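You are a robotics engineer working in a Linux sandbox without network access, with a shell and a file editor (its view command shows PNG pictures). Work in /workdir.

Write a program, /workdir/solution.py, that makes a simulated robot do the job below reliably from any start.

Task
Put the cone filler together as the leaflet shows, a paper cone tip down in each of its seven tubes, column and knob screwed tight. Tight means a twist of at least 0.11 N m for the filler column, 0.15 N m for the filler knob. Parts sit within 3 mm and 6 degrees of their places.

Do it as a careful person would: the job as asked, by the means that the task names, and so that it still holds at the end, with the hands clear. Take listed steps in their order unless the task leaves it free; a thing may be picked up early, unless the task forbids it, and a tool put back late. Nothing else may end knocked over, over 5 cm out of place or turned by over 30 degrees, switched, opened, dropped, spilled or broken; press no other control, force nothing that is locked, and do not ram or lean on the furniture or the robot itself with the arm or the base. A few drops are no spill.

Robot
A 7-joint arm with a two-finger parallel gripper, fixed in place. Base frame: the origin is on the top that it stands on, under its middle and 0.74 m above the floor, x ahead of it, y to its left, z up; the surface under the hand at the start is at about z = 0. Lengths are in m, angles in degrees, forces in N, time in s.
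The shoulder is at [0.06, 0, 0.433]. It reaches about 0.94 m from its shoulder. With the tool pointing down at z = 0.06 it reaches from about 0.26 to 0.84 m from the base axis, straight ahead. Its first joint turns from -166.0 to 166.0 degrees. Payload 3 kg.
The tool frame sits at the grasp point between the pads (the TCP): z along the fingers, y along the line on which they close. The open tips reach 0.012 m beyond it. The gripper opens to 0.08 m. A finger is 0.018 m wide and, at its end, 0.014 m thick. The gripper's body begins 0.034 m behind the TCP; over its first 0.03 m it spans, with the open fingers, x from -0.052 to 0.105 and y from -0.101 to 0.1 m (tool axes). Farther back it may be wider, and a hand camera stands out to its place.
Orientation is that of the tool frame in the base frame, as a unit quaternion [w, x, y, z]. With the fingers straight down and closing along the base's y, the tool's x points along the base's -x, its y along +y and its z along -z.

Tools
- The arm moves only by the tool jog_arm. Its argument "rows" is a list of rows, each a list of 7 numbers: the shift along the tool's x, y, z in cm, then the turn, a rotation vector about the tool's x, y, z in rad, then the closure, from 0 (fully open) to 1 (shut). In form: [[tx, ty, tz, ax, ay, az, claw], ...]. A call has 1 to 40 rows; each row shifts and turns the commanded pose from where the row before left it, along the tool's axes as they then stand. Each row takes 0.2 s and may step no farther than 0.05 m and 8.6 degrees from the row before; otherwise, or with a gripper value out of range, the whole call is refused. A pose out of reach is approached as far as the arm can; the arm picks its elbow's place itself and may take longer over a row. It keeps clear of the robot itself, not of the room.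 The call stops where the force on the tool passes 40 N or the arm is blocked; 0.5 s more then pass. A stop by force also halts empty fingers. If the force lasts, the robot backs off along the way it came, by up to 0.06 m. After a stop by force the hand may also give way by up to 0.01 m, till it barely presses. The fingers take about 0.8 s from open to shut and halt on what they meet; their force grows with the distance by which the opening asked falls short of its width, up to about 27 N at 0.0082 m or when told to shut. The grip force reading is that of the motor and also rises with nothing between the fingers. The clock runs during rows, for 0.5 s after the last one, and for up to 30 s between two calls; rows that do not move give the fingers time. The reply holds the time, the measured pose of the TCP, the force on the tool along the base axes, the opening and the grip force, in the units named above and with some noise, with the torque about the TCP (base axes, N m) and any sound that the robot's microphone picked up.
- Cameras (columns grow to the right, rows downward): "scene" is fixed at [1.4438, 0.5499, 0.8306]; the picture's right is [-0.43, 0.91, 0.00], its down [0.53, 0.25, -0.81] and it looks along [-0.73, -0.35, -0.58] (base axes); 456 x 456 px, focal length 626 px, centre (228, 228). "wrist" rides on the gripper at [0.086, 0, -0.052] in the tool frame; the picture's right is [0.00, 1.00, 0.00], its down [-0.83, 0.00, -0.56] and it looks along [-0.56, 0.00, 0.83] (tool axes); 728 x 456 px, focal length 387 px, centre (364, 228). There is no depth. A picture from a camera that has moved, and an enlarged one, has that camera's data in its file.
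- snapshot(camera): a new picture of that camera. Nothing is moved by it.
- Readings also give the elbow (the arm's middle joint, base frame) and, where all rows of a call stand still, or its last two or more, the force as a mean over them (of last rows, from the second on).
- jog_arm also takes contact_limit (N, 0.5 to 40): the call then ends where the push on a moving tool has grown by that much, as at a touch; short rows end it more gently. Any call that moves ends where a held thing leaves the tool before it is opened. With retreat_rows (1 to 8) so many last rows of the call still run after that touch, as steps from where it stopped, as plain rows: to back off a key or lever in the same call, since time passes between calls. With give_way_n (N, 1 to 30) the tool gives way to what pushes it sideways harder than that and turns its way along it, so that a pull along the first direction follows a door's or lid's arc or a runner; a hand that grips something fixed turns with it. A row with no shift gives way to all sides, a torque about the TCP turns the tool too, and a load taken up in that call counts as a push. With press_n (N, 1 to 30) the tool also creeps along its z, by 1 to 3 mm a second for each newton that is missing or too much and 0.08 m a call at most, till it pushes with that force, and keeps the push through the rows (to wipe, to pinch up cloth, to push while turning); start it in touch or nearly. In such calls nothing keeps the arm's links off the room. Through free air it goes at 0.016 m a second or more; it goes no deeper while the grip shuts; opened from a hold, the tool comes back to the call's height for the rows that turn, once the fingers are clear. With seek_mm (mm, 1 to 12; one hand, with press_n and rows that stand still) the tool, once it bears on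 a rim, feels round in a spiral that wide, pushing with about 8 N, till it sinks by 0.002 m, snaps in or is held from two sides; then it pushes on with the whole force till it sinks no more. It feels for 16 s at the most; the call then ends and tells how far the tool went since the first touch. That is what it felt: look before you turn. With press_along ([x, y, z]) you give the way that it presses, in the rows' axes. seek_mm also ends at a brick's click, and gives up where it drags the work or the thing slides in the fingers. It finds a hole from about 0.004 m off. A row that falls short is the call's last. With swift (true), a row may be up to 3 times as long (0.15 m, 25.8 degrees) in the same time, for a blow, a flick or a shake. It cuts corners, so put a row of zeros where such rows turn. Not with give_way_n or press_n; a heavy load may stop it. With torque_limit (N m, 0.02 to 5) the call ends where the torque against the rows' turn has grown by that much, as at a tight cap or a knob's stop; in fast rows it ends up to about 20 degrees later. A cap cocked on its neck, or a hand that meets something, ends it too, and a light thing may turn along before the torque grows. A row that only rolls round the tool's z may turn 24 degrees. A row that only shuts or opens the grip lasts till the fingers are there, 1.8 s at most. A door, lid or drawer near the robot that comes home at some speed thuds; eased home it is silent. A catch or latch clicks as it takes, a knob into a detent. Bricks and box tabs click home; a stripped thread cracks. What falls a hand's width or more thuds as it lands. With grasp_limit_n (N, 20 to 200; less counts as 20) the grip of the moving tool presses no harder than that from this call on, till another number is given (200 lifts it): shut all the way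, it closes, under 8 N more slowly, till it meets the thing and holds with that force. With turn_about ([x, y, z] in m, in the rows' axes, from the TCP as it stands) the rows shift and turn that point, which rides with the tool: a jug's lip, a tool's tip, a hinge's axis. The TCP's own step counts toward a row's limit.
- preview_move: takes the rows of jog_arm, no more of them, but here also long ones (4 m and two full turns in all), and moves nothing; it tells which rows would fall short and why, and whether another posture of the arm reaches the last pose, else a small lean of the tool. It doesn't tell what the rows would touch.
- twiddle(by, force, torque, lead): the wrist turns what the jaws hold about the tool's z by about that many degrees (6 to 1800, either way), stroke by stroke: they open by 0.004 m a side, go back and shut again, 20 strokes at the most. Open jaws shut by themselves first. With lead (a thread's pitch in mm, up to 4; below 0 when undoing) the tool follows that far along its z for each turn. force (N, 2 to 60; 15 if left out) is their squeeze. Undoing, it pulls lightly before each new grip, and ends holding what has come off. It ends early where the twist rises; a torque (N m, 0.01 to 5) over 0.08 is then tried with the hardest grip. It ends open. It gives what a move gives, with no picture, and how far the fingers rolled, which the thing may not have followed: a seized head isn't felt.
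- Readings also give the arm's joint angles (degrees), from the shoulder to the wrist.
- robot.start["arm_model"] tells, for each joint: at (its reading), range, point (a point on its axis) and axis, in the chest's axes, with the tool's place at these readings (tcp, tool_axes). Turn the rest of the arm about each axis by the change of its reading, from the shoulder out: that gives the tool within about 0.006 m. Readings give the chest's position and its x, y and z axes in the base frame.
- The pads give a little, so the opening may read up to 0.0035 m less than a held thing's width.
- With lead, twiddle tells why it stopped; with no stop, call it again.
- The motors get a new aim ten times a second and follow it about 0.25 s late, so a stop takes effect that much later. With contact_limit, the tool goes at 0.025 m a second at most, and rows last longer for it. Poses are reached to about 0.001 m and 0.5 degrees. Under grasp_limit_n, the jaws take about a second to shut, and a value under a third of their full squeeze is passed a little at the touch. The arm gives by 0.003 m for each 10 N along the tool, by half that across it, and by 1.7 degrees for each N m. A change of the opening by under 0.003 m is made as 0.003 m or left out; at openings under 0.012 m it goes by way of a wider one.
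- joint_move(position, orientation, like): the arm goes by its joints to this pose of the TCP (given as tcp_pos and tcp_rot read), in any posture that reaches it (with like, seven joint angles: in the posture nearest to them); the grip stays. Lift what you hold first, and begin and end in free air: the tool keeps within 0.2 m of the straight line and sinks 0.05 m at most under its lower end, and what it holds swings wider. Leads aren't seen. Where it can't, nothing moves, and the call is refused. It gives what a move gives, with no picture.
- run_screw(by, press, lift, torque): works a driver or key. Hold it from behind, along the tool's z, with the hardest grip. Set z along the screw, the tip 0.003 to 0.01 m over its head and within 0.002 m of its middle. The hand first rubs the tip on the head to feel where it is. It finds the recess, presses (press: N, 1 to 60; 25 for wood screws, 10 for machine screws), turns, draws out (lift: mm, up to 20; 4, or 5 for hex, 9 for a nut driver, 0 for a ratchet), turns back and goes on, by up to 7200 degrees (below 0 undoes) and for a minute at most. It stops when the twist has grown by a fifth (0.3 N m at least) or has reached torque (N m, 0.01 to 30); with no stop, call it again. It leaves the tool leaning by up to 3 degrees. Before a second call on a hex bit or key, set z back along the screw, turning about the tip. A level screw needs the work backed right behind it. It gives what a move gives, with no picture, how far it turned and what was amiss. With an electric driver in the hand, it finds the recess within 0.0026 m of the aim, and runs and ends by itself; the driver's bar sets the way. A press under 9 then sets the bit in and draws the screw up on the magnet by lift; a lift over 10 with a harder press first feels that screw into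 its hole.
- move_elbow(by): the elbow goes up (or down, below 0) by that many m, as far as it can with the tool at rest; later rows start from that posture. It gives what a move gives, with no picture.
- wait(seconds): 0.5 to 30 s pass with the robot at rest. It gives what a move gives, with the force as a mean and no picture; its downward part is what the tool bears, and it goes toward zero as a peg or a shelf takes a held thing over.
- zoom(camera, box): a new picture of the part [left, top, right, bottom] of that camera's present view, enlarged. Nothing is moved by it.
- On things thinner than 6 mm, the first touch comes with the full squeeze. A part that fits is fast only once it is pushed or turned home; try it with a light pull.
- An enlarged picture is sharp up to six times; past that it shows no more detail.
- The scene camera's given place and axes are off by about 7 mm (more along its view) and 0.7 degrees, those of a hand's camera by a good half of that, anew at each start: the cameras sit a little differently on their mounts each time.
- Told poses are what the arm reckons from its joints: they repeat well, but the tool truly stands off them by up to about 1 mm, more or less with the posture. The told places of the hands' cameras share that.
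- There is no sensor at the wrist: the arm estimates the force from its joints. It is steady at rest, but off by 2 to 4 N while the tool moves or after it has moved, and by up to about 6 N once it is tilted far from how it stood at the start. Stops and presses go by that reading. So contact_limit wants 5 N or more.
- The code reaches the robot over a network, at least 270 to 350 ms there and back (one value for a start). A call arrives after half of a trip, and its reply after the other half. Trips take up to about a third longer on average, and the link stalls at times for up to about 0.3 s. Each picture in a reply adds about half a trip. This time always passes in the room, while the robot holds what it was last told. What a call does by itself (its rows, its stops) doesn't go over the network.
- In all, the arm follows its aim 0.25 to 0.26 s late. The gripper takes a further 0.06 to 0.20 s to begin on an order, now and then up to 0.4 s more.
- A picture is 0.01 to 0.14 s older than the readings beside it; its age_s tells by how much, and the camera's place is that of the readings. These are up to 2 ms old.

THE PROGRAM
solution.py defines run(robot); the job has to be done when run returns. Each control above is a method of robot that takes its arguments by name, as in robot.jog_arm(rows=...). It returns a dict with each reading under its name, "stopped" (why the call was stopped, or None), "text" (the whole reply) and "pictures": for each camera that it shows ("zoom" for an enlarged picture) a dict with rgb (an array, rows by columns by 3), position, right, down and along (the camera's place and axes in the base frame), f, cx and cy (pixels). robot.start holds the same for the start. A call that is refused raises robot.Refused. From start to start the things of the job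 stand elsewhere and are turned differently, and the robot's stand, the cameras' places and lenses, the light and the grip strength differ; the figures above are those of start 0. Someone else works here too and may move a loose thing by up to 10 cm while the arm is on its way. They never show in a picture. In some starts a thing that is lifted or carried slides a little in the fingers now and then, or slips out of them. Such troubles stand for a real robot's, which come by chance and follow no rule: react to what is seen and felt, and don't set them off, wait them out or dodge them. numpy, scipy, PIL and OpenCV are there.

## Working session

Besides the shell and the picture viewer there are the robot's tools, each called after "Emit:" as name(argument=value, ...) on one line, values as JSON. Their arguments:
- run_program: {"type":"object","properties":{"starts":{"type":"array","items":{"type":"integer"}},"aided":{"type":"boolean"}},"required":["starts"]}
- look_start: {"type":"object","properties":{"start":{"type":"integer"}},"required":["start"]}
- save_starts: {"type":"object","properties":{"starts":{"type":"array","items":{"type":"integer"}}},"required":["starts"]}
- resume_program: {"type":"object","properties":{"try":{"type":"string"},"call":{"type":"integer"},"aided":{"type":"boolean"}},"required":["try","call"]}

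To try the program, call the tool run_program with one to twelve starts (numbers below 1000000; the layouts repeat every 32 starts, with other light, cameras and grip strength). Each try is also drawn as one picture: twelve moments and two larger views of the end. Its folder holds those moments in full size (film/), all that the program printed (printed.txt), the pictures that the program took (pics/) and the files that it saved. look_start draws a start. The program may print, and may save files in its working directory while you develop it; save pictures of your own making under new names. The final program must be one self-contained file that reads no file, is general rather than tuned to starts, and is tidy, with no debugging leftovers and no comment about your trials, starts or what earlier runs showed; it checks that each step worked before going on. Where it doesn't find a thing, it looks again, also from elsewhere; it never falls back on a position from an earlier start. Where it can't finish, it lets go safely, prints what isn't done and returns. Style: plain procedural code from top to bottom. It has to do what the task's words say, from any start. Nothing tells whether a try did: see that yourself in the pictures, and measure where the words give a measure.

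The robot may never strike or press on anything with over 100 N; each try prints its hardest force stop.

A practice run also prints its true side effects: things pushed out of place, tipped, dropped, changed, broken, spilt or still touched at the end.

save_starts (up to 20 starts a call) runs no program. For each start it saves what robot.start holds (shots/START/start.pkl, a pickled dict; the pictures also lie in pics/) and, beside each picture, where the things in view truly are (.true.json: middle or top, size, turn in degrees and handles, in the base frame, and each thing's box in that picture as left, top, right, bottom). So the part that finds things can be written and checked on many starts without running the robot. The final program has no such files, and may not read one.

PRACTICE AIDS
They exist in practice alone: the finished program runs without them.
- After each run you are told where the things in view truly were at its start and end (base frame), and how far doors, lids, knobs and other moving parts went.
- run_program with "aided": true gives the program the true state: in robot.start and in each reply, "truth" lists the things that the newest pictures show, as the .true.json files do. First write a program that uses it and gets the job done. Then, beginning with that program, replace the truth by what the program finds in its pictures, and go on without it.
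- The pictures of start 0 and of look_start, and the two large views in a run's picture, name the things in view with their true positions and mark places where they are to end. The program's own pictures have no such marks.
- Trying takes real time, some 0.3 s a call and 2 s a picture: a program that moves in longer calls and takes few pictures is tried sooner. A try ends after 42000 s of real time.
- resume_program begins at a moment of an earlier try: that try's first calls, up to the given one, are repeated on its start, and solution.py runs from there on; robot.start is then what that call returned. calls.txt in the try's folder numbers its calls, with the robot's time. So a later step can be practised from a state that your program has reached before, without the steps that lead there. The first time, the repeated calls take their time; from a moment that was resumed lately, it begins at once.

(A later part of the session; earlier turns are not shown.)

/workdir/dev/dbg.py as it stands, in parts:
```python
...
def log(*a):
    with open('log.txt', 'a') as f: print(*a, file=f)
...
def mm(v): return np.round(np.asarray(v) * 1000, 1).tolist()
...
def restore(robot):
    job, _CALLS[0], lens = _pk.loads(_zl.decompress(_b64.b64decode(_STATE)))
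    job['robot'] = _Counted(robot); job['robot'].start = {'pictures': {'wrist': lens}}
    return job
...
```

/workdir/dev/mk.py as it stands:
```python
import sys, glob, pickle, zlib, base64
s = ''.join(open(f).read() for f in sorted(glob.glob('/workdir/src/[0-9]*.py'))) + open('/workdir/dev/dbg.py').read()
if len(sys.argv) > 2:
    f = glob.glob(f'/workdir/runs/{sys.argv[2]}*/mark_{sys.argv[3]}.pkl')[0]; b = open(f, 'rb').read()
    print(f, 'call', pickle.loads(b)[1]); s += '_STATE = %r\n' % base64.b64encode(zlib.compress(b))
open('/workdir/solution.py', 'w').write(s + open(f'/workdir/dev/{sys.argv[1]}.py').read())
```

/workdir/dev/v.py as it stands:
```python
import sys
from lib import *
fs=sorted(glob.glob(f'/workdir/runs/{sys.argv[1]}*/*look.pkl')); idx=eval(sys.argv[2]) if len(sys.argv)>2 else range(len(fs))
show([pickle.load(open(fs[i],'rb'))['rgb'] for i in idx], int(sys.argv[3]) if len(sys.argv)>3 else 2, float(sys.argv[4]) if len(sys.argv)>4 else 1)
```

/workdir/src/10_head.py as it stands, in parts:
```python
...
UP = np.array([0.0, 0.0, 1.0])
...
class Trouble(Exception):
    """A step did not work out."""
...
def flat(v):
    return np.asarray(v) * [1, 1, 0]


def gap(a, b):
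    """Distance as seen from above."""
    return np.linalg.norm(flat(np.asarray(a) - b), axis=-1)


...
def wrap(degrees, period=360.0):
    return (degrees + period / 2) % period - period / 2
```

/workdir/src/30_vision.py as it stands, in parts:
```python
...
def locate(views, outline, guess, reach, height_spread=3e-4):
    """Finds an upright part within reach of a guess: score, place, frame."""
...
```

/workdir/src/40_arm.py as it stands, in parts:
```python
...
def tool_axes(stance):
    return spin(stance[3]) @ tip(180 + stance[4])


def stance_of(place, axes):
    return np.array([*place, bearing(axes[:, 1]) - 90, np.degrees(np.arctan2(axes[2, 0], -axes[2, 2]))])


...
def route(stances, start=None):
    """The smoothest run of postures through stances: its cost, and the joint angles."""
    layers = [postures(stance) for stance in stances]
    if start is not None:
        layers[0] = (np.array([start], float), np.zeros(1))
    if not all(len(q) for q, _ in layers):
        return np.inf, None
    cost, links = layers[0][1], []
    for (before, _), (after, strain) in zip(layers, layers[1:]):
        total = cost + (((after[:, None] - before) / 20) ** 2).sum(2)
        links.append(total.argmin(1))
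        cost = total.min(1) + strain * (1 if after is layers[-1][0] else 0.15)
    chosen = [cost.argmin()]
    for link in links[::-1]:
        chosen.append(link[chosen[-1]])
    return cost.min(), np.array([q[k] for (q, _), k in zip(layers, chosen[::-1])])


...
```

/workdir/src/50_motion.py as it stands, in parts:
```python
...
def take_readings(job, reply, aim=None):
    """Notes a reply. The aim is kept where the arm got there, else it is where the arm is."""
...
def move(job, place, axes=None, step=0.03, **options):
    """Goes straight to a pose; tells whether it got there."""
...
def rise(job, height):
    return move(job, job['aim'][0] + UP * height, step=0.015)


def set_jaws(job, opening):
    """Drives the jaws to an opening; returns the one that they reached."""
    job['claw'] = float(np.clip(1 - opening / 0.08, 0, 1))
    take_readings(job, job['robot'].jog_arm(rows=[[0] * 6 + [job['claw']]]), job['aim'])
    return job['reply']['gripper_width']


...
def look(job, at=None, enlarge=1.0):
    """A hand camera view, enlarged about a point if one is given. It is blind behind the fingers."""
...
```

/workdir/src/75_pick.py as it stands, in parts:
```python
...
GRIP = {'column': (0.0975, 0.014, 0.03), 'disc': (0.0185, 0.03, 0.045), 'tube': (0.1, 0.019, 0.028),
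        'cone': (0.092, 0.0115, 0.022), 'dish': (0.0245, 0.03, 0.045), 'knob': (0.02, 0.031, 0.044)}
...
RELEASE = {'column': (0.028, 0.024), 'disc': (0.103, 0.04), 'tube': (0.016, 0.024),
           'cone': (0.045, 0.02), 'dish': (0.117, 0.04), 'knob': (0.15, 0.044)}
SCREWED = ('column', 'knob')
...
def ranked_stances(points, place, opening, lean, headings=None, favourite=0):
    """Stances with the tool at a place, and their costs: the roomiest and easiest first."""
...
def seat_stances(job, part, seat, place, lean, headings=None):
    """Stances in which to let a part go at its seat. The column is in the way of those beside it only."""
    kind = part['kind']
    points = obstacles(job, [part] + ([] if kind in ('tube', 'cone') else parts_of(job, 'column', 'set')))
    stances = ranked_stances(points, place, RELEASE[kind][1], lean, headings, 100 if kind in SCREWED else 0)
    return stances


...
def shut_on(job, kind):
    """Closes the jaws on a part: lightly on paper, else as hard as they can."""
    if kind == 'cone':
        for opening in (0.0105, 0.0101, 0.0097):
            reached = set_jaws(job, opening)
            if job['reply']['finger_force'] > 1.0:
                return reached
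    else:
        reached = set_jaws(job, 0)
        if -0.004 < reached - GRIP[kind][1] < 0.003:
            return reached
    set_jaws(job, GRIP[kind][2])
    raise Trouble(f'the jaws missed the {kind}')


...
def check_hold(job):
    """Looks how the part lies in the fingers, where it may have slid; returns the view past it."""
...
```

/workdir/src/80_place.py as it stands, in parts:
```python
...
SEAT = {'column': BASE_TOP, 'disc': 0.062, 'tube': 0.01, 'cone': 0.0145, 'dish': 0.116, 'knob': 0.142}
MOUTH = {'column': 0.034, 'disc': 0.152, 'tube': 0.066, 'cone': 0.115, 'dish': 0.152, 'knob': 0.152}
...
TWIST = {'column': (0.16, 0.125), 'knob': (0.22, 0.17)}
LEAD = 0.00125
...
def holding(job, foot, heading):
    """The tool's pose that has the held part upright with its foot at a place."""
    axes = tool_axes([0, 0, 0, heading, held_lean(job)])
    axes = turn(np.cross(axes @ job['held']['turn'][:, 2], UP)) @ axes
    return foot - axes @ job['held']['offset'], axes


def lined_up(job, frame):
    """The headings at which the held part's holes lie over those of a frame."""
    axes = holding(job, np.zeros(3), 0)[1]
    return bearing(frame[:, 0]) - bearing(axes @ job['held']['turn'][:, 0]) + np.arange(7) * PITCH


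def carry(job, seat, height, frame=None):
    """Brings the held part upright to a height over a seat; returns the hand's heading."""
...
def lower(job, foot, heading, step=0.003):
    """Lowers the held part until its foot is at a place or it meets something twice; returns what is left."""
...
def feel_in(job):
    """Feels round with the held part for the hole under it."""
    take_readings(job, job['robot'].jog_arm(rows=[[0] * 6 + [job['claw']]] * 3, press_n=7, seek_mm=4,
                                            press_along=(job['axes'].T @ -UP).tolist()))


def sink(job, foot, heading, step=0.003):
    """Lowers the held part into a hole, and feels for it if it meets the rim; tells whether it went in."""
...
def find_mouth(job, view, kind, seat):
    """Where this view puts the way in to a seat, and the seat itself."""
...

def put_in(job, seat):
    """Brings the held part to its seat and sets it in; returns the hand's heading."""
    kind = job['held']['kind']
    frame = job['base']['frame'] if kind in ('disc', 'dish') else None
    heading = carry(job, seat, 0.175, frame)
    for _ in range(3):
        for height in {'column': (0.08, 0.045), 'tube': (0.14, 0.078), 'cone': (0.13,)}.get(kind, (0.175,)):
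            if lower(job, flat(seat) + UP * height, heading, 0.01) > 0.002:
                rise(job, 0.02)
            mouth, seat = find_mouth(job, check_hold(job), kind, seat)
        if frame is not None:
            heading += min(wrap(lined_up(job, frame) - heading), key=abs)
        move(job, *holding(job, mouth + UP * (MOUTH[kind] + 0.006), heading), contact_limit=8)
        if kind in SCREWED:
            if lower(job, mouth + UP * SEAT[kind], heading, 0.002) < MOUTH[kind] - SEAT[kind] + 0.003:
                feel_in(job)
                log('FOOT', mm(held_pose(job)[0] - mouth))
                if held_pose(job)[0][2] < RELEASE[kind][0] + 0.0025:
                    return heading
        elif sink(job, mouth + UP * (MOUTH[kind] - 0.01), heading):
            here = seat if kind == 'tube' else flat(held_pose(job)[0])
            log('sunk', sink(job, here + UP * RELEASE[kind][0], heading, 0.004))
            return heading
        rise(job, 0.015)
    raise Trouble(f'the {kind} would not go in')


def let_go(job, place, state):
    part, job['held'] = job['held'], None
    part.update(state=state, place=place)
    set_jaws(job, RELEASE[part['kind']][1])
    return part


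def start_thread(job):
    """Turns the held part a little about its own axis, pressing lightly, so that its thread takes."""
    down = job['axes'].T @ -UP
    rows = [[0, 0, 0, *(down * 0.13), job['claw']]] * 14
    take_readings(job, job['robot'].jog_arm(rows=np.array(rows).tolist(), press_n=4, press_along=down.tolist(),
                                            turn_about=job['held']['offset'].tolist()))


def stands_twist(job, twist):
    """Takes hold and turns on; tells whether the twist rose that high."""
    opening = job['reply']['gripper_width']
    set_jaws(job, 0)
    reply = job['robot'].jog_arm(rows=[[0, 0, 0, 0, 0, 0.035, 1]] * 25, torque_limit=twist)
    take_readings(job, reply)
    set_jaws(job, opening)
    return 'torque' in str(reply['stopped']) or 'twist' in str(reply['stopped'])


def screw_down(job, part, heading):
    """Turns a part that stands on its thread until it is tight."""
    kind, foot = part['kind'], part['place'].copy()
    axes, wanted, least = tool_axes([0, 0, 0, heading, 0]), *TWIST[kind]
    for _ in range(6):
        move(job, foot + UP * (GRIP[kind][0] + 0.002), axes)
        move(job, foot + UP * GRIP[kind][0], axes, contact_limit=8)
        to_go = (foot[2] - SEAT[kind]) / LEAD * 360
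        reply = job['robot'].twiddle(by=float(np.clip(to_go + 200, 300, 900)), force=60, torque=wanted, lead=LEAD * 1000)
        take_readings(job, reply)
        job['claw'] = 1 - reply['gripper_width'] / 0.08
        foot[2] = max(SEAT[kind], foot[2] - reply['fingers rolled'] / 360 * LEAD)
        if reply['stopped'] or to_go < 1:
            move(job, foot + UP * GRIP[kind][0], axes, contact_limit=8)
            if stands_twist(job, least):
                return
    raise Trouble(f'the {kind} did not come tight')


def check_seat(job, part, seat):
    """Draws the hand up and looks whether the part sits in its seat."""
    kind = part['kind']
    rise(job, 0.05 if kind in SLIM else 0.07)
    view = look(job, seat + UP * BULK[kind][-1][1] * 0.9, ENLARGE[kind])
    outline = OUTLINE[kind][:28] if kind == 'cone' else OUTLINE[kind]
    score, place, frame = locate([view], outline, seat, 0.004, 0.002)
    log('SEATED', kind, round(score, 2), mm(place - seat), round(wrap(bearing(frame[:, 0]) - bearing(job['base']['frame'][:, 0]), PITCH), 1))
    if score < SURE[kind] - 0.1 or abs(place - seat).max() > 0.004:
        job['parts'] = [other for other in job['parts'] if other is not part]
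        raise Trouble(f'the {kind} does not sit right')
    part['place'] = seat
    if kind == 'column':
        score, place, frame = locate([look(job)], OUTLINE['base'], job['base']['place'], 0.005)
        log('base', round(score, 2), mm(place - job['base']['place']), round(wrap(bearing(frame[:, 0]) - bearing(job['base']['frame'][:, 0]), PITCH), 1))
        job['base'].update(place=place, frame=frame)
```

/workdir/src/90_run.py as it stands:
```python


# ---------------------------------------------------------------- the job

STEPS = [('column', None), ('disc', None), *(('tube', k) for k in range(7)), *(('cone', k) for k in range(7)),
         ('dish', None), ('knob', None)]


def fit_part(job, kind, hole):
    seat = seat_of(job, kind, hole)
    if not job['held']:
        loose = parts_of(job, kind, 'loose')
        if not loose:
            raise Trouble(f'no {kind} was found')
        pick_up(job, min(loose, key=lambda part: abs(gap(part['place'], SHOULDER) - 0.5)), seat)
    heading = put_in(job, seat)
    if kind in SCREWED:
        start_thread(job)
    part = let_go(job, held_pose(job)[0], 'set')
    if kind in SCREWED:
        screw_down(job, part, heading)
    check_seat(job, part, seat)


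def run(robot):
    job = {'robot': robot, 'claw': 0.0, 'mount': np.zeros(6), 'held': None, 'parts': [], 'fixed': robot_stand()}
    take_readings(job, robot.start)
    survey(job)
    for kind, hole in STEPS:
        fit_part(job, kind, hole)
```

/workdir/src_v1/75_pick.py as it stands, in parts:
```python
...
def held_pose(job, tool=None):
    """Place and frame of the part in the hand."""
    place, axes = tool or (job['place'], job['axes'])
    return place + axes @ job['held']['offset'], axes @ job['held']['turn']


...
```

```bash
cd /workdir; f=runs/031_start0/log.txt; sed -n '/STEP tube 1/,$p' $f | grep -v '^  look\|^way\|^  #\|^MARK\|^ends\|^sight\|^sunk T' | cut -c1-150; sed -n '/STEP cone 3/,/TROUBLE/p' $f | grep  '^  #\|look' | cut -c1-170 | tail -16
```

```text
STEP tube 1 0
grips [(6.5, [26.0, 14.0]), (6.6, [-154.0, 21.0]), (6.7, [-154.0, 14.0])]
held tube before 0.21 best 0.50 final 0.50 moved [2.5, 0.5, -10.3] turned [-0.   0.5 -0.1] offset [-21.7, 0.5, 86.4] SLID
mouth disc 0.8 [0.3, 0.0, 1.7] 0.3
held tube before 0.76 best 0.76 final 0.77 moved [0.1, -0.2, -0.0] turned [0.1 0.1 0.1] offset [-21.6, 0.3, 86.4] 
mouth disc 0.76 [0.3, -0.3, 1.8] 0.0
  TEXT jog_arm mean force: [-0.52, 0.78, 6.49] | joints allow a turn about the tool's z of: [150.0, -180.0] | the tool went since the first touch: [0.
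FELT [0.3, 0.7, 4.6]
sunk False
SEATED tube 0.7 [0.7, -0.4, 0.5] -11.0
STEP tube 2 0
grips [(6.9, [162.0, 14.0]), (6.9, [-18.0, 14.0]), (7.1, [162.0, 21.0])]
held tube before 0.41 best 0.41 final 0.45 moved [-0.3, 0.4, 0.1] turned [-0.1 -0.2 -0.1] offset [-24.7, 0.4, 97.1] 
mouth disc 0.77 [0.4, 0.2, 1.7] -1.4
held tube before 0.58 best 0.58 final 0.61 moved [-0.5, -0.1, -0.1] turned [ 0.1 -0.2  0.1] offset [-25.2, 0.3, 97.0] 
mouth disc 0.77 [1.0, 0.5, 1.8] -1.3
SEATED tube 0.66 [2.0, -0.5, 0.6] -11.0
STEP tube 3 0
grips [(7.1, [25.0, 14.0]), (7.3, [-155.0, 14.0]), (7.4, [37.0, 14.0])]
held tube before 0.67 best 0.67 final 0.67 moved [-0.6, 0.3, -0.1] turned [ 0.  -0.4  0. ] offset [-24.9, 0.3, 96.9] 
mouth disc 0.72 [0.1, 0.1, 1.8] -2.7
held tube before 0.62 best 0.62 final 0.64 moved [-0.2, 0.0, -0.2] turned [ 0.  -0.2  0. ] offset [-25.1, 0.3, 96.8] 
mouth disc 0.67 [0.8, 0.2, 1.9] -2.7
  TEXT jog_arm mean force: [0.41, 0.1, -0.83] | out of reach, approached as far as the arm can: row 3 (row 3: joint 1, 7 at its end (1 is at the shoul
FELT [-1.1, 0.8, -7.0]
  TEXT jog_arm mean force: [-0.29, -0.31, -0.34] | out of reach, approached as far as the arm can: row 3 (row 3: joint 1, 7 at its end (1 is at the sh
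FELT [-2.1, 0.9, 6.6]
sunk False
SEATED tube 0.66 [0.7, -0.1, 0.4] -11.0
STEP tube 4 0
grips [(7.1, [161.0, 14.0]), (7.1, [161.0, 21.0]), (7.4, [149.0, 14.0])]
held tube before 0.67 best 0.67 final 0.77 moved [-1.1, 0.1, 0.0] turned [ 0.2 -0.7  0.2] offset [-25.7, 0.1, 97.1] 
mouth disc 0.64 [0.1, -0.4, 1.7] 1.0
held tube before 0.66 best 0.66 final 0.67 moved [-0.3, -0.1, -0.0] turned [ 0.1 -0.1  0.1] offset [-26.0, 0.0, 97.0] 
mouth disc 0.59 [0.1, 0.1, 2.0] 0.9
SEATED tube 0.72 [0.8, 0.6, 0.2] -11.0
STEP tube 5 0
grips [(5.5, [-95.0, 21.0]), (5.5, [-83.0, 21.0]), (5.5, [-107.0, 21.0])]
held tube before 0.53 best 0.53 final 0.53 moved [-1.4, 0.1, -0.3] turned [ 0.  -0.9  0.1] offset [-37.2, 0.1, 93.3] 
mouth disc 0.6 [0.2, 0.1, 1.9] 0.8
held tube before 0.55 best 0.55 final 0.59 moved [-0.4, 0.0, 0.1] turned [ 0.1 -0.2  0.2] offset [-37.6, 0.1, 93.5] 
mouth disc 0.52 [-0.5, 0.6, 2.5] 0.5
SEATED tube 0.7 [0.1, 0.9, 1.1] -11.0
STEP tube 6 0
grips [(10.8, [124.0, 28.0]), (10.8, [-92.0, 28.0]), (10.9, [136.0, 28.0])]
held tube before 0.44 best 0.44 final 0.55 moved [-0.6, 0.4, -0.3] turned [ 0.1 -0.4  0.1] offset [-47.4, 0.4, 87.6] 
mouth disc 0.49 [0.8, 0.9, 1.0] -1.1
held tube before 0.66 best 0.66 final 0.66 moved [-0.0, -0.2, -0.2] turned [ 0.  -0.1  0.1] offset [-47.4, 0.3, 87.3] 
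mouth disc 0.44 [-0.0, 0.5, 1.8] -1.0
SEATED tube 0.87 [-0.3, -0.0, 1.0] -11.0
STEP cone 0 0
grips [(3.3, [32.0, 0.0]), (3.5, [20.0, 0.0]), (3.6, [44.0, 0.0])]
held cone before 0.66 best 0.66 final 0.67 moved [0.2, -0.1, -0.0] turned [ 0.3  0.1 -0. ] offset [0.4, -0.1, 92.5] 
mouth tube 0.7 [-0.4, -0.2, 0.9] -11.0
SEATED cone 0.95 [1.5, 1.2, -3.2] -11.0
STEP cone 1 0
grips [(4.7, [49.0, 0.0]), (4.9, [25.0, 0.0]), (4.9, [37.0, 0.0])]
  REFUSED joint_move it found no way there; nothing moved
  REFUSED joint_move it found no way there; nothing moved
  REFUSED joint_move it found no way there; nothing moved
held cone before 0.70 best 0.70 final 0.68 moved [-0.5, 0.4, -0.1] turned [ 0.1 -0.2  0. ] offset [0.3, 0.4, 92.3] 
mouth tube 0.81 [0.9, -0.7, 0.7] -11.0
SEATED cone 0.85 [1.5, 0.9, -2.2] -11.0
STEP cone 2 0
grips [(4.0, [4.0, 0.0]), (4.0, [16.0, 0.0]), (4.1, [28.0, 0.0])]
  REFUSED joint_move it found no way there; nothing moved
  REFUSED joint_move it found no way there; nothing moved
held cone before 0.61 best 0.61 final 0.66 moved [0.6, -0.6, -0.0] turned [ 0.5  0.3 -0. ] offset [0.1, -0.6, 92.4] 
mouth tube 0.8 [0.3, 0.2, 1.7] -11.0
SEATED cone 0.86 [1.7, -0.2, -3.9] -11.0
STEP cone 3 0
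grips [(5.0, [30.0, 0.0]), (5.1, [18.0, 0.0]), (5.2, [42.0, 0.0])]
held cone before 0.66 best 0.66 final 0.66 moved [0.1, -0.0, -0.0] turned [ 0.4  0.  -0. ] offset [-0.1, -0.0, 92.8] 
mouth tube 0.81 [-0.4, 0.3, 1.4] -11.0
SEATED cone 0.86 [-4.7, -0.7, 5.1] -11.0
TROUBLE the cone does not sit right
dish [0.85, 0.26, 0.2, 0.19, 0.16, 0.15, 0.14] [[272.4, 45.6]]
cone [0.58, 0.58, 0.46, 0.41, 0.37, 0.37, 0.32, 0.32, 0.32] [[235.7, 218.3], [277.0, 219.6], [211.1, 265.6], [490.4, -219.7]]
knob [0.91, 0.44, 0.35, 0.34, 0.33] [[404.4, -51.7]]
cone [0.77, 0.76, 0.75, 0.26, 0.23, 0.22, 0.13] [[277.7, 219.6], [211.7, 267.6], [236.4, 217.6], [225.0, 196.9]]
  #324 jog_ t714 [254.7, 268.2, 137.6, 30.0, 0.1] q [49, 12, 2, 166, -12, 3, 33] F [0.8, 0.4, 0.3] M [-0.08, 0.08, -0.08] w 0.0201 0.1  
  look 74
  #326 jog_ t717 [254.9, 268.8, 97.4, 30.0, 0.0] q [54, 22, -3, 163, -13, -5, 34] F [0.0, 0.3, 0.4] M [-0.01, -0.01, -0.06] w 0.0201 0.0  
  #327 jog_ t718 [254.8, 268.8, 97.4, 30.0, 0.0] q [54, 22, -3, 163, -13, -5, 34] F [0.1, 0.4, 0.6] M [-0.01, 0.0, -0.06] w 0.0112 18.0  
  #328 jog_ t720 [254.7, 268.6, 132.4, 30.0, 0.0] q [50, 13, 1, 165, -13, 2, 33] F [0.6, 1.5, -2.9] M [-0.17, 0.04, -0.27] w 0.0112 18.6  
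  #329 join t722 [255.0, 268.8, 191.5, 30.0, 0.1] q [44, -2, 10, 168, 1, 14, 24] F [0.3, -0.3, -2.0] M [0.15, 0.1, -0.3] w 0.0112 18.1  
  #330 join t723 [282.6, 242.2, 278.0, 27.4, 0.1] q [48, -22, -1, 168, -1, 34, 20] F [0.5, 0.0, -1.0] M [0.0, 0.18, -0.16] w 0.0112 18.6  
  #331 join t725 [446.2, 80.4, 267.7, 11.7, 0.2] q [29, -9, -18, 157, -5, 32, 4] F [1.3, 1.1, -0.8] M [-0.28, -0.11, -0.06] w 0.0112 18.3  
  #332 jog_ t728 [446.3, 81.0, 223.2, 11.7, 0.3] q [30, -1, -18, 157, 0, 24, 0] F [-0.1, 1.2, -0.1] M [-0.01, -0.04, 0.05] w 0.0112 18.4  
  look 75
  #334 jog_ t730 [445.7, 80.7, 213.9, 11.7, -0.2] q [30, 1, -18, 158, 1, 21, -1] F [1.9, -0.1, -0.1] M [0.04, 0.1, -0.15] w 0.0112 18.1  
  #335 jog_ t732 [445.8, 80.1, 197.7, 11.7, -0.2] q [30, 4, -17, 157, 4, 18, -3] F [-0.4, 1.3, 0.3] M [-0.21, 0.01, 0.07] w 0.0112 18.2  
  #336 jog_ t736 [445.6, 79.4, 138.2, 11.7, -0.2] q [24, 17, -8, 155, 17, 9, -13] F [1.2, -0.4, -0.3] M [-0.15, 0.02, -0.24] w 0.0112 18.2  
  #337 jog_ t738 [445.6, 79.4, 138.2, 11.7, -0.2] q [24, 17, -8, 155, 17, 9, -13] F [1.2, -0.3, -0.2] M [-0.16, 0.03, -0.24] w 0.0201 0.0  
  #338 jog_ t739 [445.7, 79.2, 188.5, 11.7, -0.2] q [30, 6, -16, 157, 6, 17, -5] F [1.2, -0.5, -0.9] M [0.19, 0.01, -0.11] w 0.0201 0.0  
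  look 76
```

```bash
cd /workdir; cat > dev/x16.py <<'EOF'
def run(robot):
    job = restore(robot); robot0 = robot; robot = job['robot']; _CALLS[0] = 56
    take_readings(job, robot0.start); job['claw'] = 1.0
    look(job, job['place'] - UP * 0.09, 4)
    look(job, job['place'] - UP * 0.0, 3)
    for k in range(14):
        take_readings(job, robot.jog_arm(rows=[[0, 0, 0, 0, 0, 0.05, 1]] + [[0] * 6 + [1]] * 2))
        if job['reply']['stopped']: break
    look(job, job['place'] - UP * 0.09, 4)
    look(job, job['place'] - UP * 0.0, 3)
EOF
python3 dev/mk.py x16 031 survey
```

```text
/workdir/runs/031_start0/mark_survey.pkl call 37
```

Emit:
resume_program(try="031_start0", call=56)

```text
start 0: the program ran to its end; ended at 144 s after 18 calls; force stops 0; side effects: filler column is still touched; picture: runs/032_start0/film.png
truly, at the start (base frame, m): filler base middle [0.488, 0.069, 0.017], turned 178.0 degrees; guide disc middle [0.732, 0.034, 0.011], turned 113.0 degrees; cone tube middle [0.822, 0.222, 0.059], turned -175.0 degrees; paper cone middle [0.339, 0.272, 0.061], turned -177.0 degrees; cone tube middle [0.78, 0.219, 0.059], turned -175.0 degrees; paper cone middle [0.297, 0.27, 0.061], turned -177.0 degrees; cone tube middle [0.738, 0.215, 0.059], turned -175.0 degrees; paper cone middle [0.255, 0.268, 0.061], turned -177.0 degrees; cone tube middle [0.696, 0.212, 0.059], turned -175.0 degrees; paper cone middle [0.213, 0.266, 0.061], turned -177.0 degrees; cone tube middle [0.805, 0.17, 0.059], turned -175.0 degrees; paper cone middle [0.32, 0.221, 0.061], turned -177.0 degrees; cone tube middle [0.763, 0.167, 0.059], turned -175.0 degrees; paper cone middle [0.278, 0.219, 0.061], turned -177.0 degrees; cone tube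 middle [0.721, 0.164, 0.059], turned -175.0 degrees; paper cone middle [0.236, 0.217, 0.061], turned -177.0 degrees
truly, at the end (base frame, m): filler base middle [0.488, 0.069, 0.017], turned 178.0 degrees; guide disc middle [0.732, 0.034, 0.011], turned 113.0 degrees; cone tube middle [0.822, 0.222, 0.059], turned -175.0 degrees; paper cone middle [0.339, 0.272, 0.061], turned -177.0 degrees; cone tube middle [0.78, 0.219, 0.059], turned -175.0 degrees; paper cone middle [0.297, 0.27, 0.061], turned -177.0 degrees; cone tube middle [0.738, 0.215, 0.059], turned -175.0 degrees; paper cone middle [0.255, 0.268, 0.061], turned -177.0 degrees; cone tube middle [0.696, 0.212, 0.059], turned -175.0 degrees; paper cone middle [0.213, 0.266, 0.061], turned -177.0 degrees; cone tube middle [0.805, 0.17, 0.059], turned -175.0 degrees; paper cone middle [0.32, 0.221, 0.061], turned -177.0 degrees; cone tube middle [0.763, 0.167, 0.059], turned -175.0 degrees; paper cone middle [0.278, 0.219, 0.061], turned -177.0 degrees; cone tube middle [0.721, 0.164, 0.059], turned -175.0 degrees; paper cone middle [0.236, 0.217, 0.061], turned -177.0 degrees
```

```bash
cd /workdir; grep -v TEXT runs/032_start0/log.txt | cut -c1-220; cd dev; python3 v.py 032 "range(len(fs))" 2 0.7
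```

```text
  #56  t121 [489.3, 68.5, 123.1, -253.5, -0.4] q [48, 28, -30, 143, 49, 19, -134] F [-3.0, 0.1, 2.5] M [0.09, -0.06, -0.09] w 0.0131 26.5 NOT 
  look 0
  look 1
  #59 jog_ t124 [489.0, 68.7, 123.1, -257.5, -0.4] q [49, 28, -31, 143, 50, 19, -130] F [-0.7, -0.3, 3.0] M [0.04, 0.14, -0.1] w 0.0131 27.1 NOT 
  #60 jog_ t125 [489.2, 68.9, 123.1, -260.3, -0.1] q [50, 28, -31, 143, 50, 19, -127] F [-1.5, 0.5, 3.9] M [0.3, 0.02, -0.32] w 0.0131 27.1 NOT 
  #61 jog_ t127 [489.0, 68.5, 123.1, -263.2, -0.4] q [50, 28, -31, 143, 51, 19, -125] F [-0.9, 1.0, 2.9] M [-0.06, -0.02, -0.05] w 0.0131 27.1 NOT 
  #62 jog_ t128 [489.3, 69.2, 123.0, -266.1, 0.1] q [51, 29, -32, 143, 51, 20, -122] F [-2.5, 2.9, 4.2] M [-0.19, 0.14, 0.0] w 0.0131 27.2 NOT 
  #63 jog_ t130 [487.9, 69.3, 123.2, -269.0, -0.2] q [51, 29, -32, 143, 52, 19, -119] F [-6.1, 2.7, 3.7] M [0.05, -0.08, -0.07] w 0.0131 27.1 NOT 
  #64 jog_ t131 [487.9, 69.3, 123.2, 88.1, -0.3] q [51, 29, -32, 143, 52, 20, -117] F [-7.1, 4.0, 3.5] M [0.09, -0.21, -0.09] w 0.0131 26.7 NOT 
  #65 jog_ t133 [488.0, 69.3, 123.2, 85.2, -0.3] q [51, 29, -33, 143, 53, 20, -114] F [-6.8, 4.0, 2.6] M [0.25, -0.11, -0.22] w 0.0131 27.4 NOT 
  #66 jog_ t134 [488.0, 69.3, 123.1, 82.5, -0.3] q [53, 30, -35, 143, 55, 21, -113] F [-7.7, 4.0, 4.1] M [0.12, 0.04, -0.25] w 0.0131 26.8 NOT 
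  #67 jog_ t136 [488.0, 69.3, 123.1, 79.7, -0.2] q [54, 30, -35, 143, 55, 21, -110] F [-7.4, 3.6, 5.4] M [-0.18, -0.37, -0.17] w 0.0131 26.7 NOT 
  #68 jog_ t137 [488.0, 69.2, 123.1, 76.6, -0.2] q [54, 30, -35, 143, 55, 21, -108] F [-5.8, 3.8, 2.5] M [0.27, 0.04, -0.22] w 0.0131 26.9 NOT 
  #69 jog_ t138 [488.0, 69.3, 123.1, 74.2, -0.2] q [54, 30, -36, 143, 56, 21, -105] F [-6.1, 3.8, 4.7] M [0.19, 0.19, -0.09] w 0.0131 27.2 NOT 
  #70 jog_ t140 [488.1, 69.3, 123.1, 71.0, -0.2] q [55, 30, -36, 143, 56, 21, -102] F [-6.0, 3.6, 5.1] M [0.06, 0.15, -0.34] w 0.0131 27.4 NOT 
  #71 jog_ t141 [488.1, 69.2, 123.1, 68.2, -0.3] q [55, 30, -36, 143, 56, 22, -100] F [-8.2, 5.0, 2.3] M [0.07, -0.24, -0.16] w 0.0131 26.4 NOT 
  #72 jog_ t143 [488.2, 69.2, 123.1, 65.5, -0.2] q [56, 30, -37, 142, 57, 22, -97] F [-6.6, 5.9, 3.9] M [-0.17, -0.07, -0.19] w 0.0131 26.9 NOT 
  look 2
  look 3
```

View /workdir/tmp/m.png

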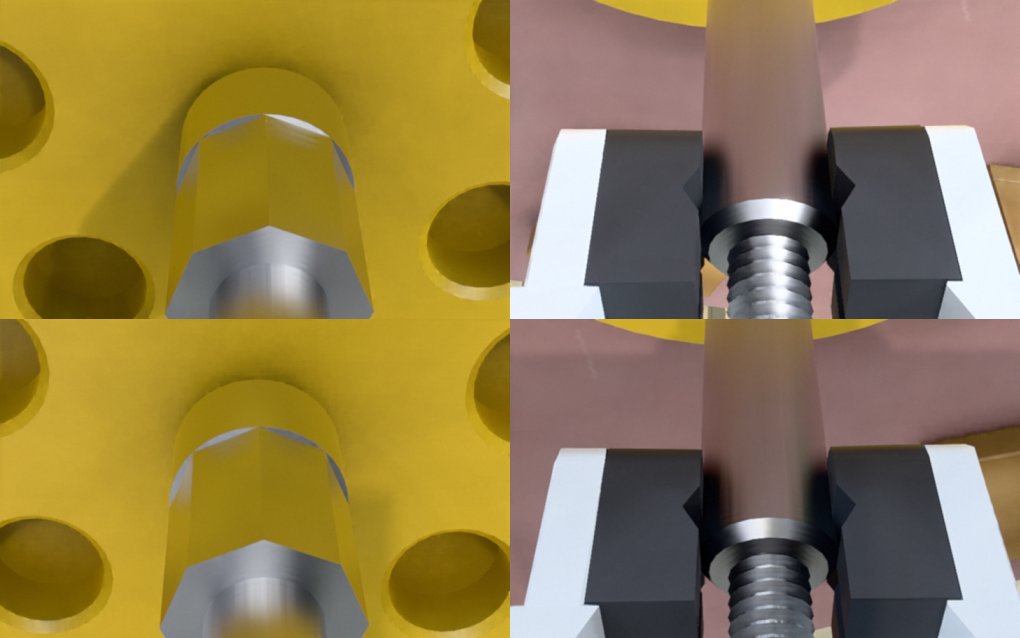

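```bash
cd /workdir; cat > dev/ed.py <<'EOF'
def sub(f, a, b):
    f = '/workdir/src/' + f
    s = open(f).read(); assert s.count(a) == 1, (f, a, s.count(a)); open(f, 'w').write(s.replace(a, b))
def cut(f, a, b, new):
    """replace from the text a up to (not including) the text b"""
    f = '/workdir/src/' + f
    s = open(f).read(); i = s.index(a); j = s.index(b, i + 1) if b else len(s)
    open(f, 'w').write(s[:i] + new + s[j:])
EOF
cd dev; python3 - <<'EOF'
from ed import *
sub('40_arm.py', '''        cost = total.min(1) + strain * (1 if after is layers[-1][0] else 0.15)
''', '''        cost = total.min(1) + (strain + (after[:, 2] / 45) ** 2) * (3 if after is layers[-1][0] else 0.3)
''')
sub('50_motion.py', '''def set_jaws(''', '''def settle(job, place, axes):
    """Goes to a pose and makes up for what the arm falls short of it sideways."""
    move(job, place, axes)
    for _ in range(4):
        if gap(place, job['place']) > 0.0003:
            move(job, job['aim'][0] + flat(place - job['place']) * 0.7)
    log('settled', mm(job['place'] - place), mm(job['aim'][0] - place))


def set_jaws(''')
sub('75_pick.py', "(0.0105, 0.0101, 0.0097)", "np.arange(0.0114, 0.0092, -0.0003)")
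sub('75_pick.py', '''    stances = ranked_stances(points, place, RELEASE[kind][1], lean, headings, 100 if kind in SCREWED else 0)
    return stances
''', '''    return ranked_stances(points, place, RELEASE[kind][1], lean, headings, 100 if kind in SCREWED else 0)
''')
cut('80_place.py', 'def put_in(', 'def let_go', '''def set_on_thread(job, axis, heading):
    """Lowers the held column or knob onto its stud and starts its thread; tells whether it went on.

    The thread pulls the part true with a jerk as it takes, so the hand is centred first.
    """
    kind = job['held']['kind']
    lower(job, axis + UP * SEAT[kind], heading, 0.002)
    if kind == 'knob' or held_pose(job)[0][2] > RELEASE[kind][0] + 0.0025:
        feel_in(job)
    foot = held_pose(job)[0]
    log('FOOT', mm(foot - axis))
    if not -0.005 < foot[2] - RELEASE[kind][0] < 0.0025:
        return False
    settle(job, *holding(job, foot if kind == 'knob' else axis + UP * foot[2], heading))
    down = job['axes'].T @ -UP
    rows = [[*(down * 0.004), *(down * 0.07), job['claw']]] * 20
    take_readings(job, job['robot'].jog_arm(rows=np.array(rows).tolist(), turn_about=job['held']['offset'].tolist()))
    return True


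def put_in(job, seat):
    """Brings the held part to its seat and sets it in; returns the hand's heading."""
    part, kind = job['held'], job['held']['kind']
    frame = job['base']['frame'] if kind in ('disc', 'dish') else None
    for _ in range(4):
        offset, heading = part['offset'], carry(job, seat, 0.175, frame)
        for height in {'column': (0.08, 0.045), 'tube': (0.14, 0.078), 'cone': (0.135,)}.get(kind, (0.175,)):
            if height < 0.175 and lower(job, flat(seat) + UP * height, heading, 0.01) > 0.002:
                rise(job, 0.02)
            mouth, seat = find_mouth(job, check_hold(job), kind, seat)
            if np.linalg.norm(part['offset'] - offset) > 0.004:
                break
        else:
            if frame is not None:
                heading += min(wrap(lined_up(job, frame) - heading), key=abs)
            move(job, *holding(job, mouth + UP * (MOUTH[kind] + 0.006), heading), contact_limit=8)
            if kind in SCREWED:
                if set_on_thread(job, mouth, heading):
                    return heading
            elif sink(job, mouth + UP * (MOUTH[kind] - 0.01), heading):
                here = seat if kind == 'tube' else flat(held_pose(job)[0])
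                sink(job, here + UP * RELEASE[kind][0], heading, 0.004)
                return heading
    raise Trouble(f'the {kind} would not go in')


''')
cut('80_place.py', 'def start_thread', 'def stands_twist', '')
cut('80_place.py', 'def screw_down', 'def check_seat', '''def unwind(job, place, heading):
    """Turns the open hand back, against the sense of screwing in, and brings it down to a place."""
    now = stance_of(*job['aim'])[3]
    for share in (0.5, 1.0):
        move(job, place + UP * 0.002, tool_axes([0, 0, 0, now + share * ((heading - now + 60) % 360 - 60), 0]))
    move(job, place, contact_limit=8)


def screw_down(job, part, heading):
    """Turns a part that stands on its thread until it is tight."""
    kind, foot = part['kind'], part['place'].copy()
    wanted, least = TWIST[kind]
    unwind(job, foot + UP * GRIP[kind][0], heading)
    for _ in range(7):
        to_go = (foot[2] - SEAT[kind]) / LEAD * 360
        reply = job['robot'].twiddle(by=float(np.clip(to_go + 200, 450, 900)), force=60, torque=wanted, lead=LEAD * 1000)
        take_readings(job, reply)
        job['claw'] = 1 - reply['gripper_width'] / 0.08
        foot[2] = max(SEAT[kind], foot[2] - reply['fingers rolled'] / 360 * LEAD)
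        unwind(job, foot + UP * GRIP[kind][0], heading)
        if (reply['stopped'] or foot[2] == SEAT[kind]) and stands_twist(job, least):
            return
    raise Trouble(f'the {kind} did not come tight')


''')
sub('80_place.py', '''    score, place, frame = locate([view], outline, seat, 0.004, 0.002)
''', '''    score, place, frame = locate([view], outline, seat, 0.004, 0.0003 if kind == 'cone' else 0.002)
''')
sub('90_run.py', '''    if kind in SCREWED:
        start_thread(job)
''', '')
EOF
cd ..; cat > dev/lg.sh <<'EOF'
#!/bin/bash
# compact view of a run's log: lg.sh RUN [pattern]
for d in /workdir/runs/$1*; do echo "== $d"; grep -E "${2:-TROUBLE|SLID|LOST|FELT|FOOT|REFUSED|passed its limit|Error|blocked|out of reach|heard}" $d/log.txt | cut -c1-${3:-170}; grep STEP $d/log.txt | tail -1; grep MARK $d/log.txt | tail -1; done
EOF
chmod +x dev/lg.sh; python3 dev/mk.py y1
```

```text
(no output)
```

Emit:
run_program(starts=[0,2,3,4])

```text
start 0: the program ran to its end; ended at 774 s after 354 calls; force stops 0; side effects: none; picture: runs/033_start0/film.png
truly, at the start (base frame, m): filler base middle [0.488, 0.069, 0.017], turned 178.0 degrees; guide disc middle [0.732, 0.034, 0.011], turned 113.0 degrees; cone tube middle [0.822, 0.222, 0.059], turned -175.0 degrees; paper cone middle [0.339, 0.272, 0.061], turned -177.0 degrees; cone tube middle [0.78, 0.219, 0.059], turned -175.0 degrees; paper cone middle [0.297, 0.27, 0.061], turned -177.0 degrees; cone tube middle [0.738, 0.215, 0.059], turned -175.0 degrees; paper cone middle [0.255, 0.268, 0.061], turned -177.0 degrees; cone tube middle [0.696, 0.212, 0.059], turned -175.0 degrees; paper cone middle [0.213, 0.266, 0.061], turned -177.0 degrees; cone tube middle [0.805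, 0.17, 0.059], turned -175.0 degrees; paper cone middle [0.32, 0.221, 0.061], turned -177.0 degrees; cone tube middle [0.763, 0.167, 0.059], turned -175.0 degrees; paper cone middle [0.278, 0.219, 0.061], turned -177.0 degrees; cone tube middle [0.721, 0.164, 0.059], turned -175.0 degrees; paper cone middle [0.236, 0.217, 0.061], turned -177.0 degrees
truly, at the end (base frame, m): filler base middle [0.487, 0.069, 0.017], turned 178.0 degrees; guide disc middle [0.487, 0.068, 0.073], turned 67.0 degrees; cone tube middle [0.516, 0.036, 0.063], turned 91.0 degrees; paper cone middle [0.532, 0.07, 0.069], turned 158.0 degrees; cone tube middle [0.449, 0.047, 0.063], turned -115.0 degrees; paper cone middle [0.486, 0.215, 0.013], turned -167.0 degrees; cone tube middle [0.474, 0.109, 0.063], turned 173.0 degrees; paper cone middle [0.255, 0.268, 0.061], turned -177.0 degrees; cone tube middle [0.53, 0.071, 0.063], turned 33.0 degrees; paper cone middle [0.213, 0.266, 0.061], turned -177.0 degrees; cone tube middle [0.48, 0.026, 0.063], turned -136.0 degrees; paper cone middle [0.32, 0.221, 0.061], turned -177.0 degrees; cone tube middle [0.447, 0.084, 0.063], turned 3.0 degrees; paper cone middle [0.278, 0.219, 0.061], turned -177.0 degrees; cone tube middle [0.512, 0.103, 0.063], turned -138.0 degrees; paper cone middle [0.236, 0.217, 0.061], turned -177.0 degrees
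cone 1 the cone does not sit right
missing

start 2: the program ran to its end; ended at 381 s after 138 calls; force stops 0; side effects: filler tube is still touched; picture: runs/033_start2/film.png
truly, at the start (base frame, m): filler base middle [0.267, -0.371, 0.017], turned -137.0 degrees; guide disc middle [0.455, -0.541, 0.011], turned -10.0 degrees; cone tube middle [0.581, -0.422, 0.059], turned 127.0 degrees; paper cone middle [0.328, -0.144, 0.061], turned 121.0 degrees; cone tube middle [0.556, -0.388, 0.059], turned 127.0 degrees; paper cone middle [0.306, -0.108, 0.061], turned 121.0 degrees; cone tube middle [0.531, -0.355, 0.059], turned 127.0 degrees; paper cone middle [0.284, -0.072, 0.061], turned 121.0 degrees; cone tube middle [0.505, -0.321, 0.059], turned 127.0 degrees; paper cone middle [0.262, -0.036, 0.061], turned 121.0 degrees; cone tube middle [0.529, -0.435, 0.059], turned 127.0 degrees; paper cone middle [0.274, -0.152, 0.061], turned 121.0 degrees; cone tube middle [0.503, -0.402, 0.059], turned 127.0 degrees; paper cone middle [0.252, -0.116, 0.061], turned 121.0 degrees; cone tube middle [0.478, -0.368, 0.059], turned 127.0 degrees; paper cone middle [0.231, -0.08, 0.061], turned 121.0 degrees
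truly, at the end (base frame, m): filler base middle [0.267, -0.371, 0.017], turned -137.0 degrees; guide disc middle [0.266, -0.371, 0.073], turned 20.0 degrees; cone tube middle [0.581, -0.422, 0.059], turned 127.0 degrees; paper cone middle [0.328, -0.144, 0.061], turned 121.0 degrees; cone tube middle [0.556, -0.388, 0.059], turned 127.0 degrees; paper cone middle [0.306, -0.108, 0.061], turned 121.0 degrees; cone tube middle [0.531, -0.355, 0.059], turned 127.0 degrees; paper cone middle [0.284, -0.072, 0.061], turned 121.0 degrees; cone tube middle [0.302, -0.369, 0.135], turned 26.0 degrees; paper cone middle [0.262, -0.036, 0.061], turned 121.0 degrees; cone tube middle [0.529, -0.435, 0.059], turned 127.0 degrees; paper cone middle [0.274, -0.152, 0.061], turned 121.0 degrees; cone tube middle [0.503, -0.402, 0.059], turned 127.0 degrees; paper cone middle [0.252, -0.116, 0.061], turned 121.0 degrees; cone tube middle [0.478, -0.368, 0.059], turned 127.0 degrees; paper cone middle [0.231, -0.08, 0.061], turned 121.0 degrees
tube 0 the tube would not go in

start 3: the program ran to its end; ended at 282 s after 107 calls; force stops 0; side effects: filler guide is still touched; picture: runs/033_start3/film.png
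truly, at the start (base frame, m): filler base middle [0.451, -0.028, 0.017], turned 56.0 degrees; guide disc middle [0.235, 0.085, 0.011], turned -85.0 degrees; cone tube middle [0.177, -0.152, 0.059], turned 27.0 degrees; paper cone middle [0.661, -0.146, 0.061], turned 3.0 degrees; cone tube middle [0.215, -0.132, 0.059], turned 27.0 degrees; paper cone middle [0.703, -0.144, 0.061], turned 3.0 degrees; cone tube middle [0.252, -0.113, 0.059], turned 27.0 degrees; paper cone middle [0.745, -0.142, 0.061], turned 3.0 degrees; cone tube middle [0.289, -0.094, 0.059], turned 27.0 degrees; paper cone middle [0.787, -0.139, 0.061], turned 3.0 degrees; cone tube middle [0.173, -0.097, 0.059], turned 27.0 degrees; paper cone middle [0.679, -0.095, 0.061], turned 3.0 degrees; cone tube middle [0.21, -0.078, 0.059], turned 27.0 degrees; paper cone middle [0.721, -0.093, 0.061], turned 3.0 degrees; cone tube middle [0.248, -0.059, 0.059], turned 27.0 degrees; paper cone middle [0.763, -0.091, 0.061], turned 3.0 degrees
truly, at the end (base frame, m): filler base middle [0.451, -0.028, 0.017], turned 56.0 degrees; guide disc middle [0.451, 0.037, 0.2], turned 163.0 degrees; cone tube middle [0.177, -0.152, 0.059], turned 27.0 degrees; paper cone middle [0.661, -0.146, 0.061], turned 3.0 degrees; cone tube middle [0.215, -0.132, 0.059], turned 27.0 degrees; paper cone middle [0.703, -0.144, 0.061], turned 3.0 degrees; cone tube middle [0.252, -0.113, 0.059], turned 27.0 degrees; paper cone middle [0.745, -0.142, 0.061], turned 3.0 degrees; cone tube middle [0.289, -0.094, 0.059], turned 27.0 degrees; paper cone middle [0.787, -0.139, 0.061], turned 3.0 degrees; cone tube middle [0.173, -0.097, 0.059], turned 27.0 degrees; paper cone middle [0.679, -0.095, 0.061], turned 3.0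 degrees; cone tube middle [0.21, -0.078, 0.059], turned 27.0 degrees; paper cone middle [0.721, -0.093, 0.061], turned 3.0 degrees; cone tube middle [0.248, -0.059, 0.059], turned 27.0 degrees; paper cone middle [0.763, -0.091, 0.061], turned 3.0 degrees
disc None the disc could not be brought to the filler

start 4: the program ran to its end; ended at 759 s after 366 calls; force stops 0; side effects: none; picture: runs/033_start4/film.png
truly, at the start (base frame, m): filler base middle [0.275, 0.399, 0.017], turned 137.0 degrees; guide disc middle [0.487, 0.457, 0.011], turned 31.0 degrees; cone tube middle [0.434, 0.642, 0.059], turned -145.0 degrees; paper cone middle [0.089, 0.34, 0.061], turned -155.0 degrees; cone tube middle [0.4, 0.618, 0.059], turned -145.0 degrees; paper cone middle [0.051, 0.322, 0.061], turned -155.0 degrees; cone tube middle [0.365, 0.594, 0.059], turned -145.0 degrees; paper cone middle [0.013, 0.304, 0.061], turned -155.0 degrees; cone tube middle [0.331, 0.57, 0.059], turned -145.0 degrees; cone tube middle [0.445, 0.589, 0.059], turned -145.0 degrees; paper cone middle [0.092, 0.286, 0.061], turned -155.0 degrees; cone tube middle [0.411, 0.565, 0.059], turned -145.0 degrees; paper cone middle [0.054, 0.268, 0.061], turned -155.0 degrees; cone tube middle [0.376, 0.541, 0.059], turned -145.0 degrees; paper cone middle [0.016, 0.25, 0.061], turned -155.0 degrees; filling dish middle [0.21, 0.194, 0.013], turned -56.0 degrees
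truly, at the end (base frame, m): filler base middle [0.275, 0.399, 0.017], turned 137.0 degrees; guide disc middle [0.275, 0.399, 0.073], turned 35.0 degrees; cone tube middle [0.312, 0.378, 0.063], turned 114.0 degrees; paper cone middle [0.315, 0.415, 0.069], turned -144.0 degrees; cone tube middle [0.282, 0.357, 0.063], turned -40.0 degrees; paper cone middle [0.288, 0.441, 0.069], turned -124.0 degrees; cone tube middle [0.232, 0.403, 0.063], turned 25.0 degrees; paper cone middle [0.396, 0.447, 0.004], turned -69.0 degrees; cone tube middle [0.289, 0.44, 0.063], turned -76.0 degrees; paper cone middle [-0.025, 0.286, 0.061], turned -155.0 degrees; cone tube middle [0.246, 0.368, 0.063], turned 168.0 degrees; paper cone middle [0.092, 0.286, 0.061], turned -155.0 degrees; cone tube middle [0.252, 0.435, 0.063], turned 15.0 degrees; paper cone middle [0.054, 0.268, 0.061], turned -155.0 degrees; cone tube middle [0.315, 0.415, 0.063], turned -111.0 degrees; paper cone middle [0.016, 0.25, 0.061], turned -155.0 degrees
cone 2 the cone does not sit right
missing
```

```bash
cd /workdir; dev/lg.sh 033
```

```text
== /workdir/runs/033_start0
FOOT [0.4, -0.2, 26.1]
held tube before 0.24 best 0.49 final 0.50 moved [2.7, 0.1, -10.0] turned [0.2 0.4 0.2] offset [-21.5, 0.1, 87.3] SLID
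FELT [1.2, 3.2, 4.7]
FELT [-2.3, -0.9, -6.6]
held tube before 0.48 best 0.62 final 0.66 moved [-1.1, 0.5, 1.1] turned [-0.1 -0.4 -0.1] offset [-25.4, 0.5, 98.2] SLID
held tube before 0.59 best 0.74 final 0.72 moved [6.4, 0.3, -10.6] turned [-0.1  3.  -0.1] offset [-17.9, 0.3, 87.0] SLID
FELT [-2.5, 0.6, 6.8]
held tube before 0.34 best 0.52 final 0.58 moved [10.6, -0.7, 7.4] turned [0.4 7.  0.6] offset [-35.9, -0.7, 96.4] SLID
held tube before 0.26 best 0.39 final 0.43 moved [-11.8, 1.4, -7.0] turned [-0.4 -7.6 -0.8] offset [-47.6, 0.7, 89.4] SLID
held cone before 0.63 best 0.83 final 0.77 moved [-6.3, -0.4, -15.5] turned [ 0.1 -4.8  0. ] offset [-7.1, -0.4, 76.3] SLID
FELT [-1.7, 0.4, 27.6]
  TEXT jog_arm mean force: [0.25, 0.65, -0.01] | joints allow a turn about the tool's z of: [230.0, -180.0] | heard: thud
TROUBLE the cone does not sit right
STEP cone 1 0
MARK stock354 354 cpu 46
== /workdir/runs/033_start2
FOOT [-0.3, -0.5, 27.3]
held tube before 0.60 best 0.72 final 0.75 moved [-5.2, -0.1, 1.4] turned [ 0.1 -1.1  0.1] offset [-30.3, 0.1, 97.7] SLID
FELT [0.4, -0.2, 6.6]
held tube before 0.08 best 0.37 final 0.41 moved [5.3, 0.1, 2.1] turned [-0.1  4.  -0.1] offset [-25.0, 0.5, 99.8] SLID
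held tube before 0.24 best 0.42 final 0.43 moved [35.8, -0.1, -6.2] turned [-0.1 21.6  0.1] offset [11.3, 0.8, 93.6] SLID
TROUBLE the tube would not go in
STEP tube 0 0
MARK trouble138 138 cpu 28
== /workdir/runs/033_start3
FOOT [-0.1, -0.2, 27.2]
  REFUSED joint_move it found no way there; nothing moved
  REFUSED joint_move it found no way there; nothing moved
  REFUSED joint_move it found no way there; nothing moved
  REFUSED joint_move it found no way there; nothing moved
  REFUSED joint_move it found no way there; nothing moved
  REFUSED joint_move it found no way there; nothing moved
TROUBLE the disc could not be brought to the filler
STEP disc None 0
MARK trouble101 101 cpu 19
== /workdir/runs/033_start4
FOOT [0.1, 0.2, 26.1]
held disc before 0.50 best 0.72 final 0.72 moved [0.4, 0.1, 1.5] turned [-0.1  0.2 -0.3] offset [0.4, 0.1, 20.0] SLID
held tube before 0.35 best 0.48 final 0.50 moved [-4.4, -0.2, -1.5] turned [ 0.2 -3.   0.3] offset [-29.2, -0.2, 95.2] SLID
held tube before 0.12 best 0.54 final 0.49 moved [6.2, 0.2, -12.1] turned [-0.1  1.9 -0. ] offset [-18.0, 0.2, 84.9] SLID
FELT [0.9, -1.4, -27.4]
FELT [-3.1, 2.2, 12.3]
held cone before 0.60 best 0.78 final 0.81 moved [-3.8, -0.6, -15.8] turned [ 0.2 -1.8  0.1] offset [-14.2, -0.6, 75.9] SLID
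held cone before 0.49 best 0.63 final 0.70 moved [11.0, 1.1, 5.4] turned [-0.2  6.2 -0.1] offset [-3.2, 0.5, 81.3] SLID
  TEXT jog_arm joints allow a turn about the tool's z of: [260.0, -150.0] | heard: thud
TROUBLE the cone does not sit right
STEP cone 2 0
MARK stock366 366 cpu 50
```

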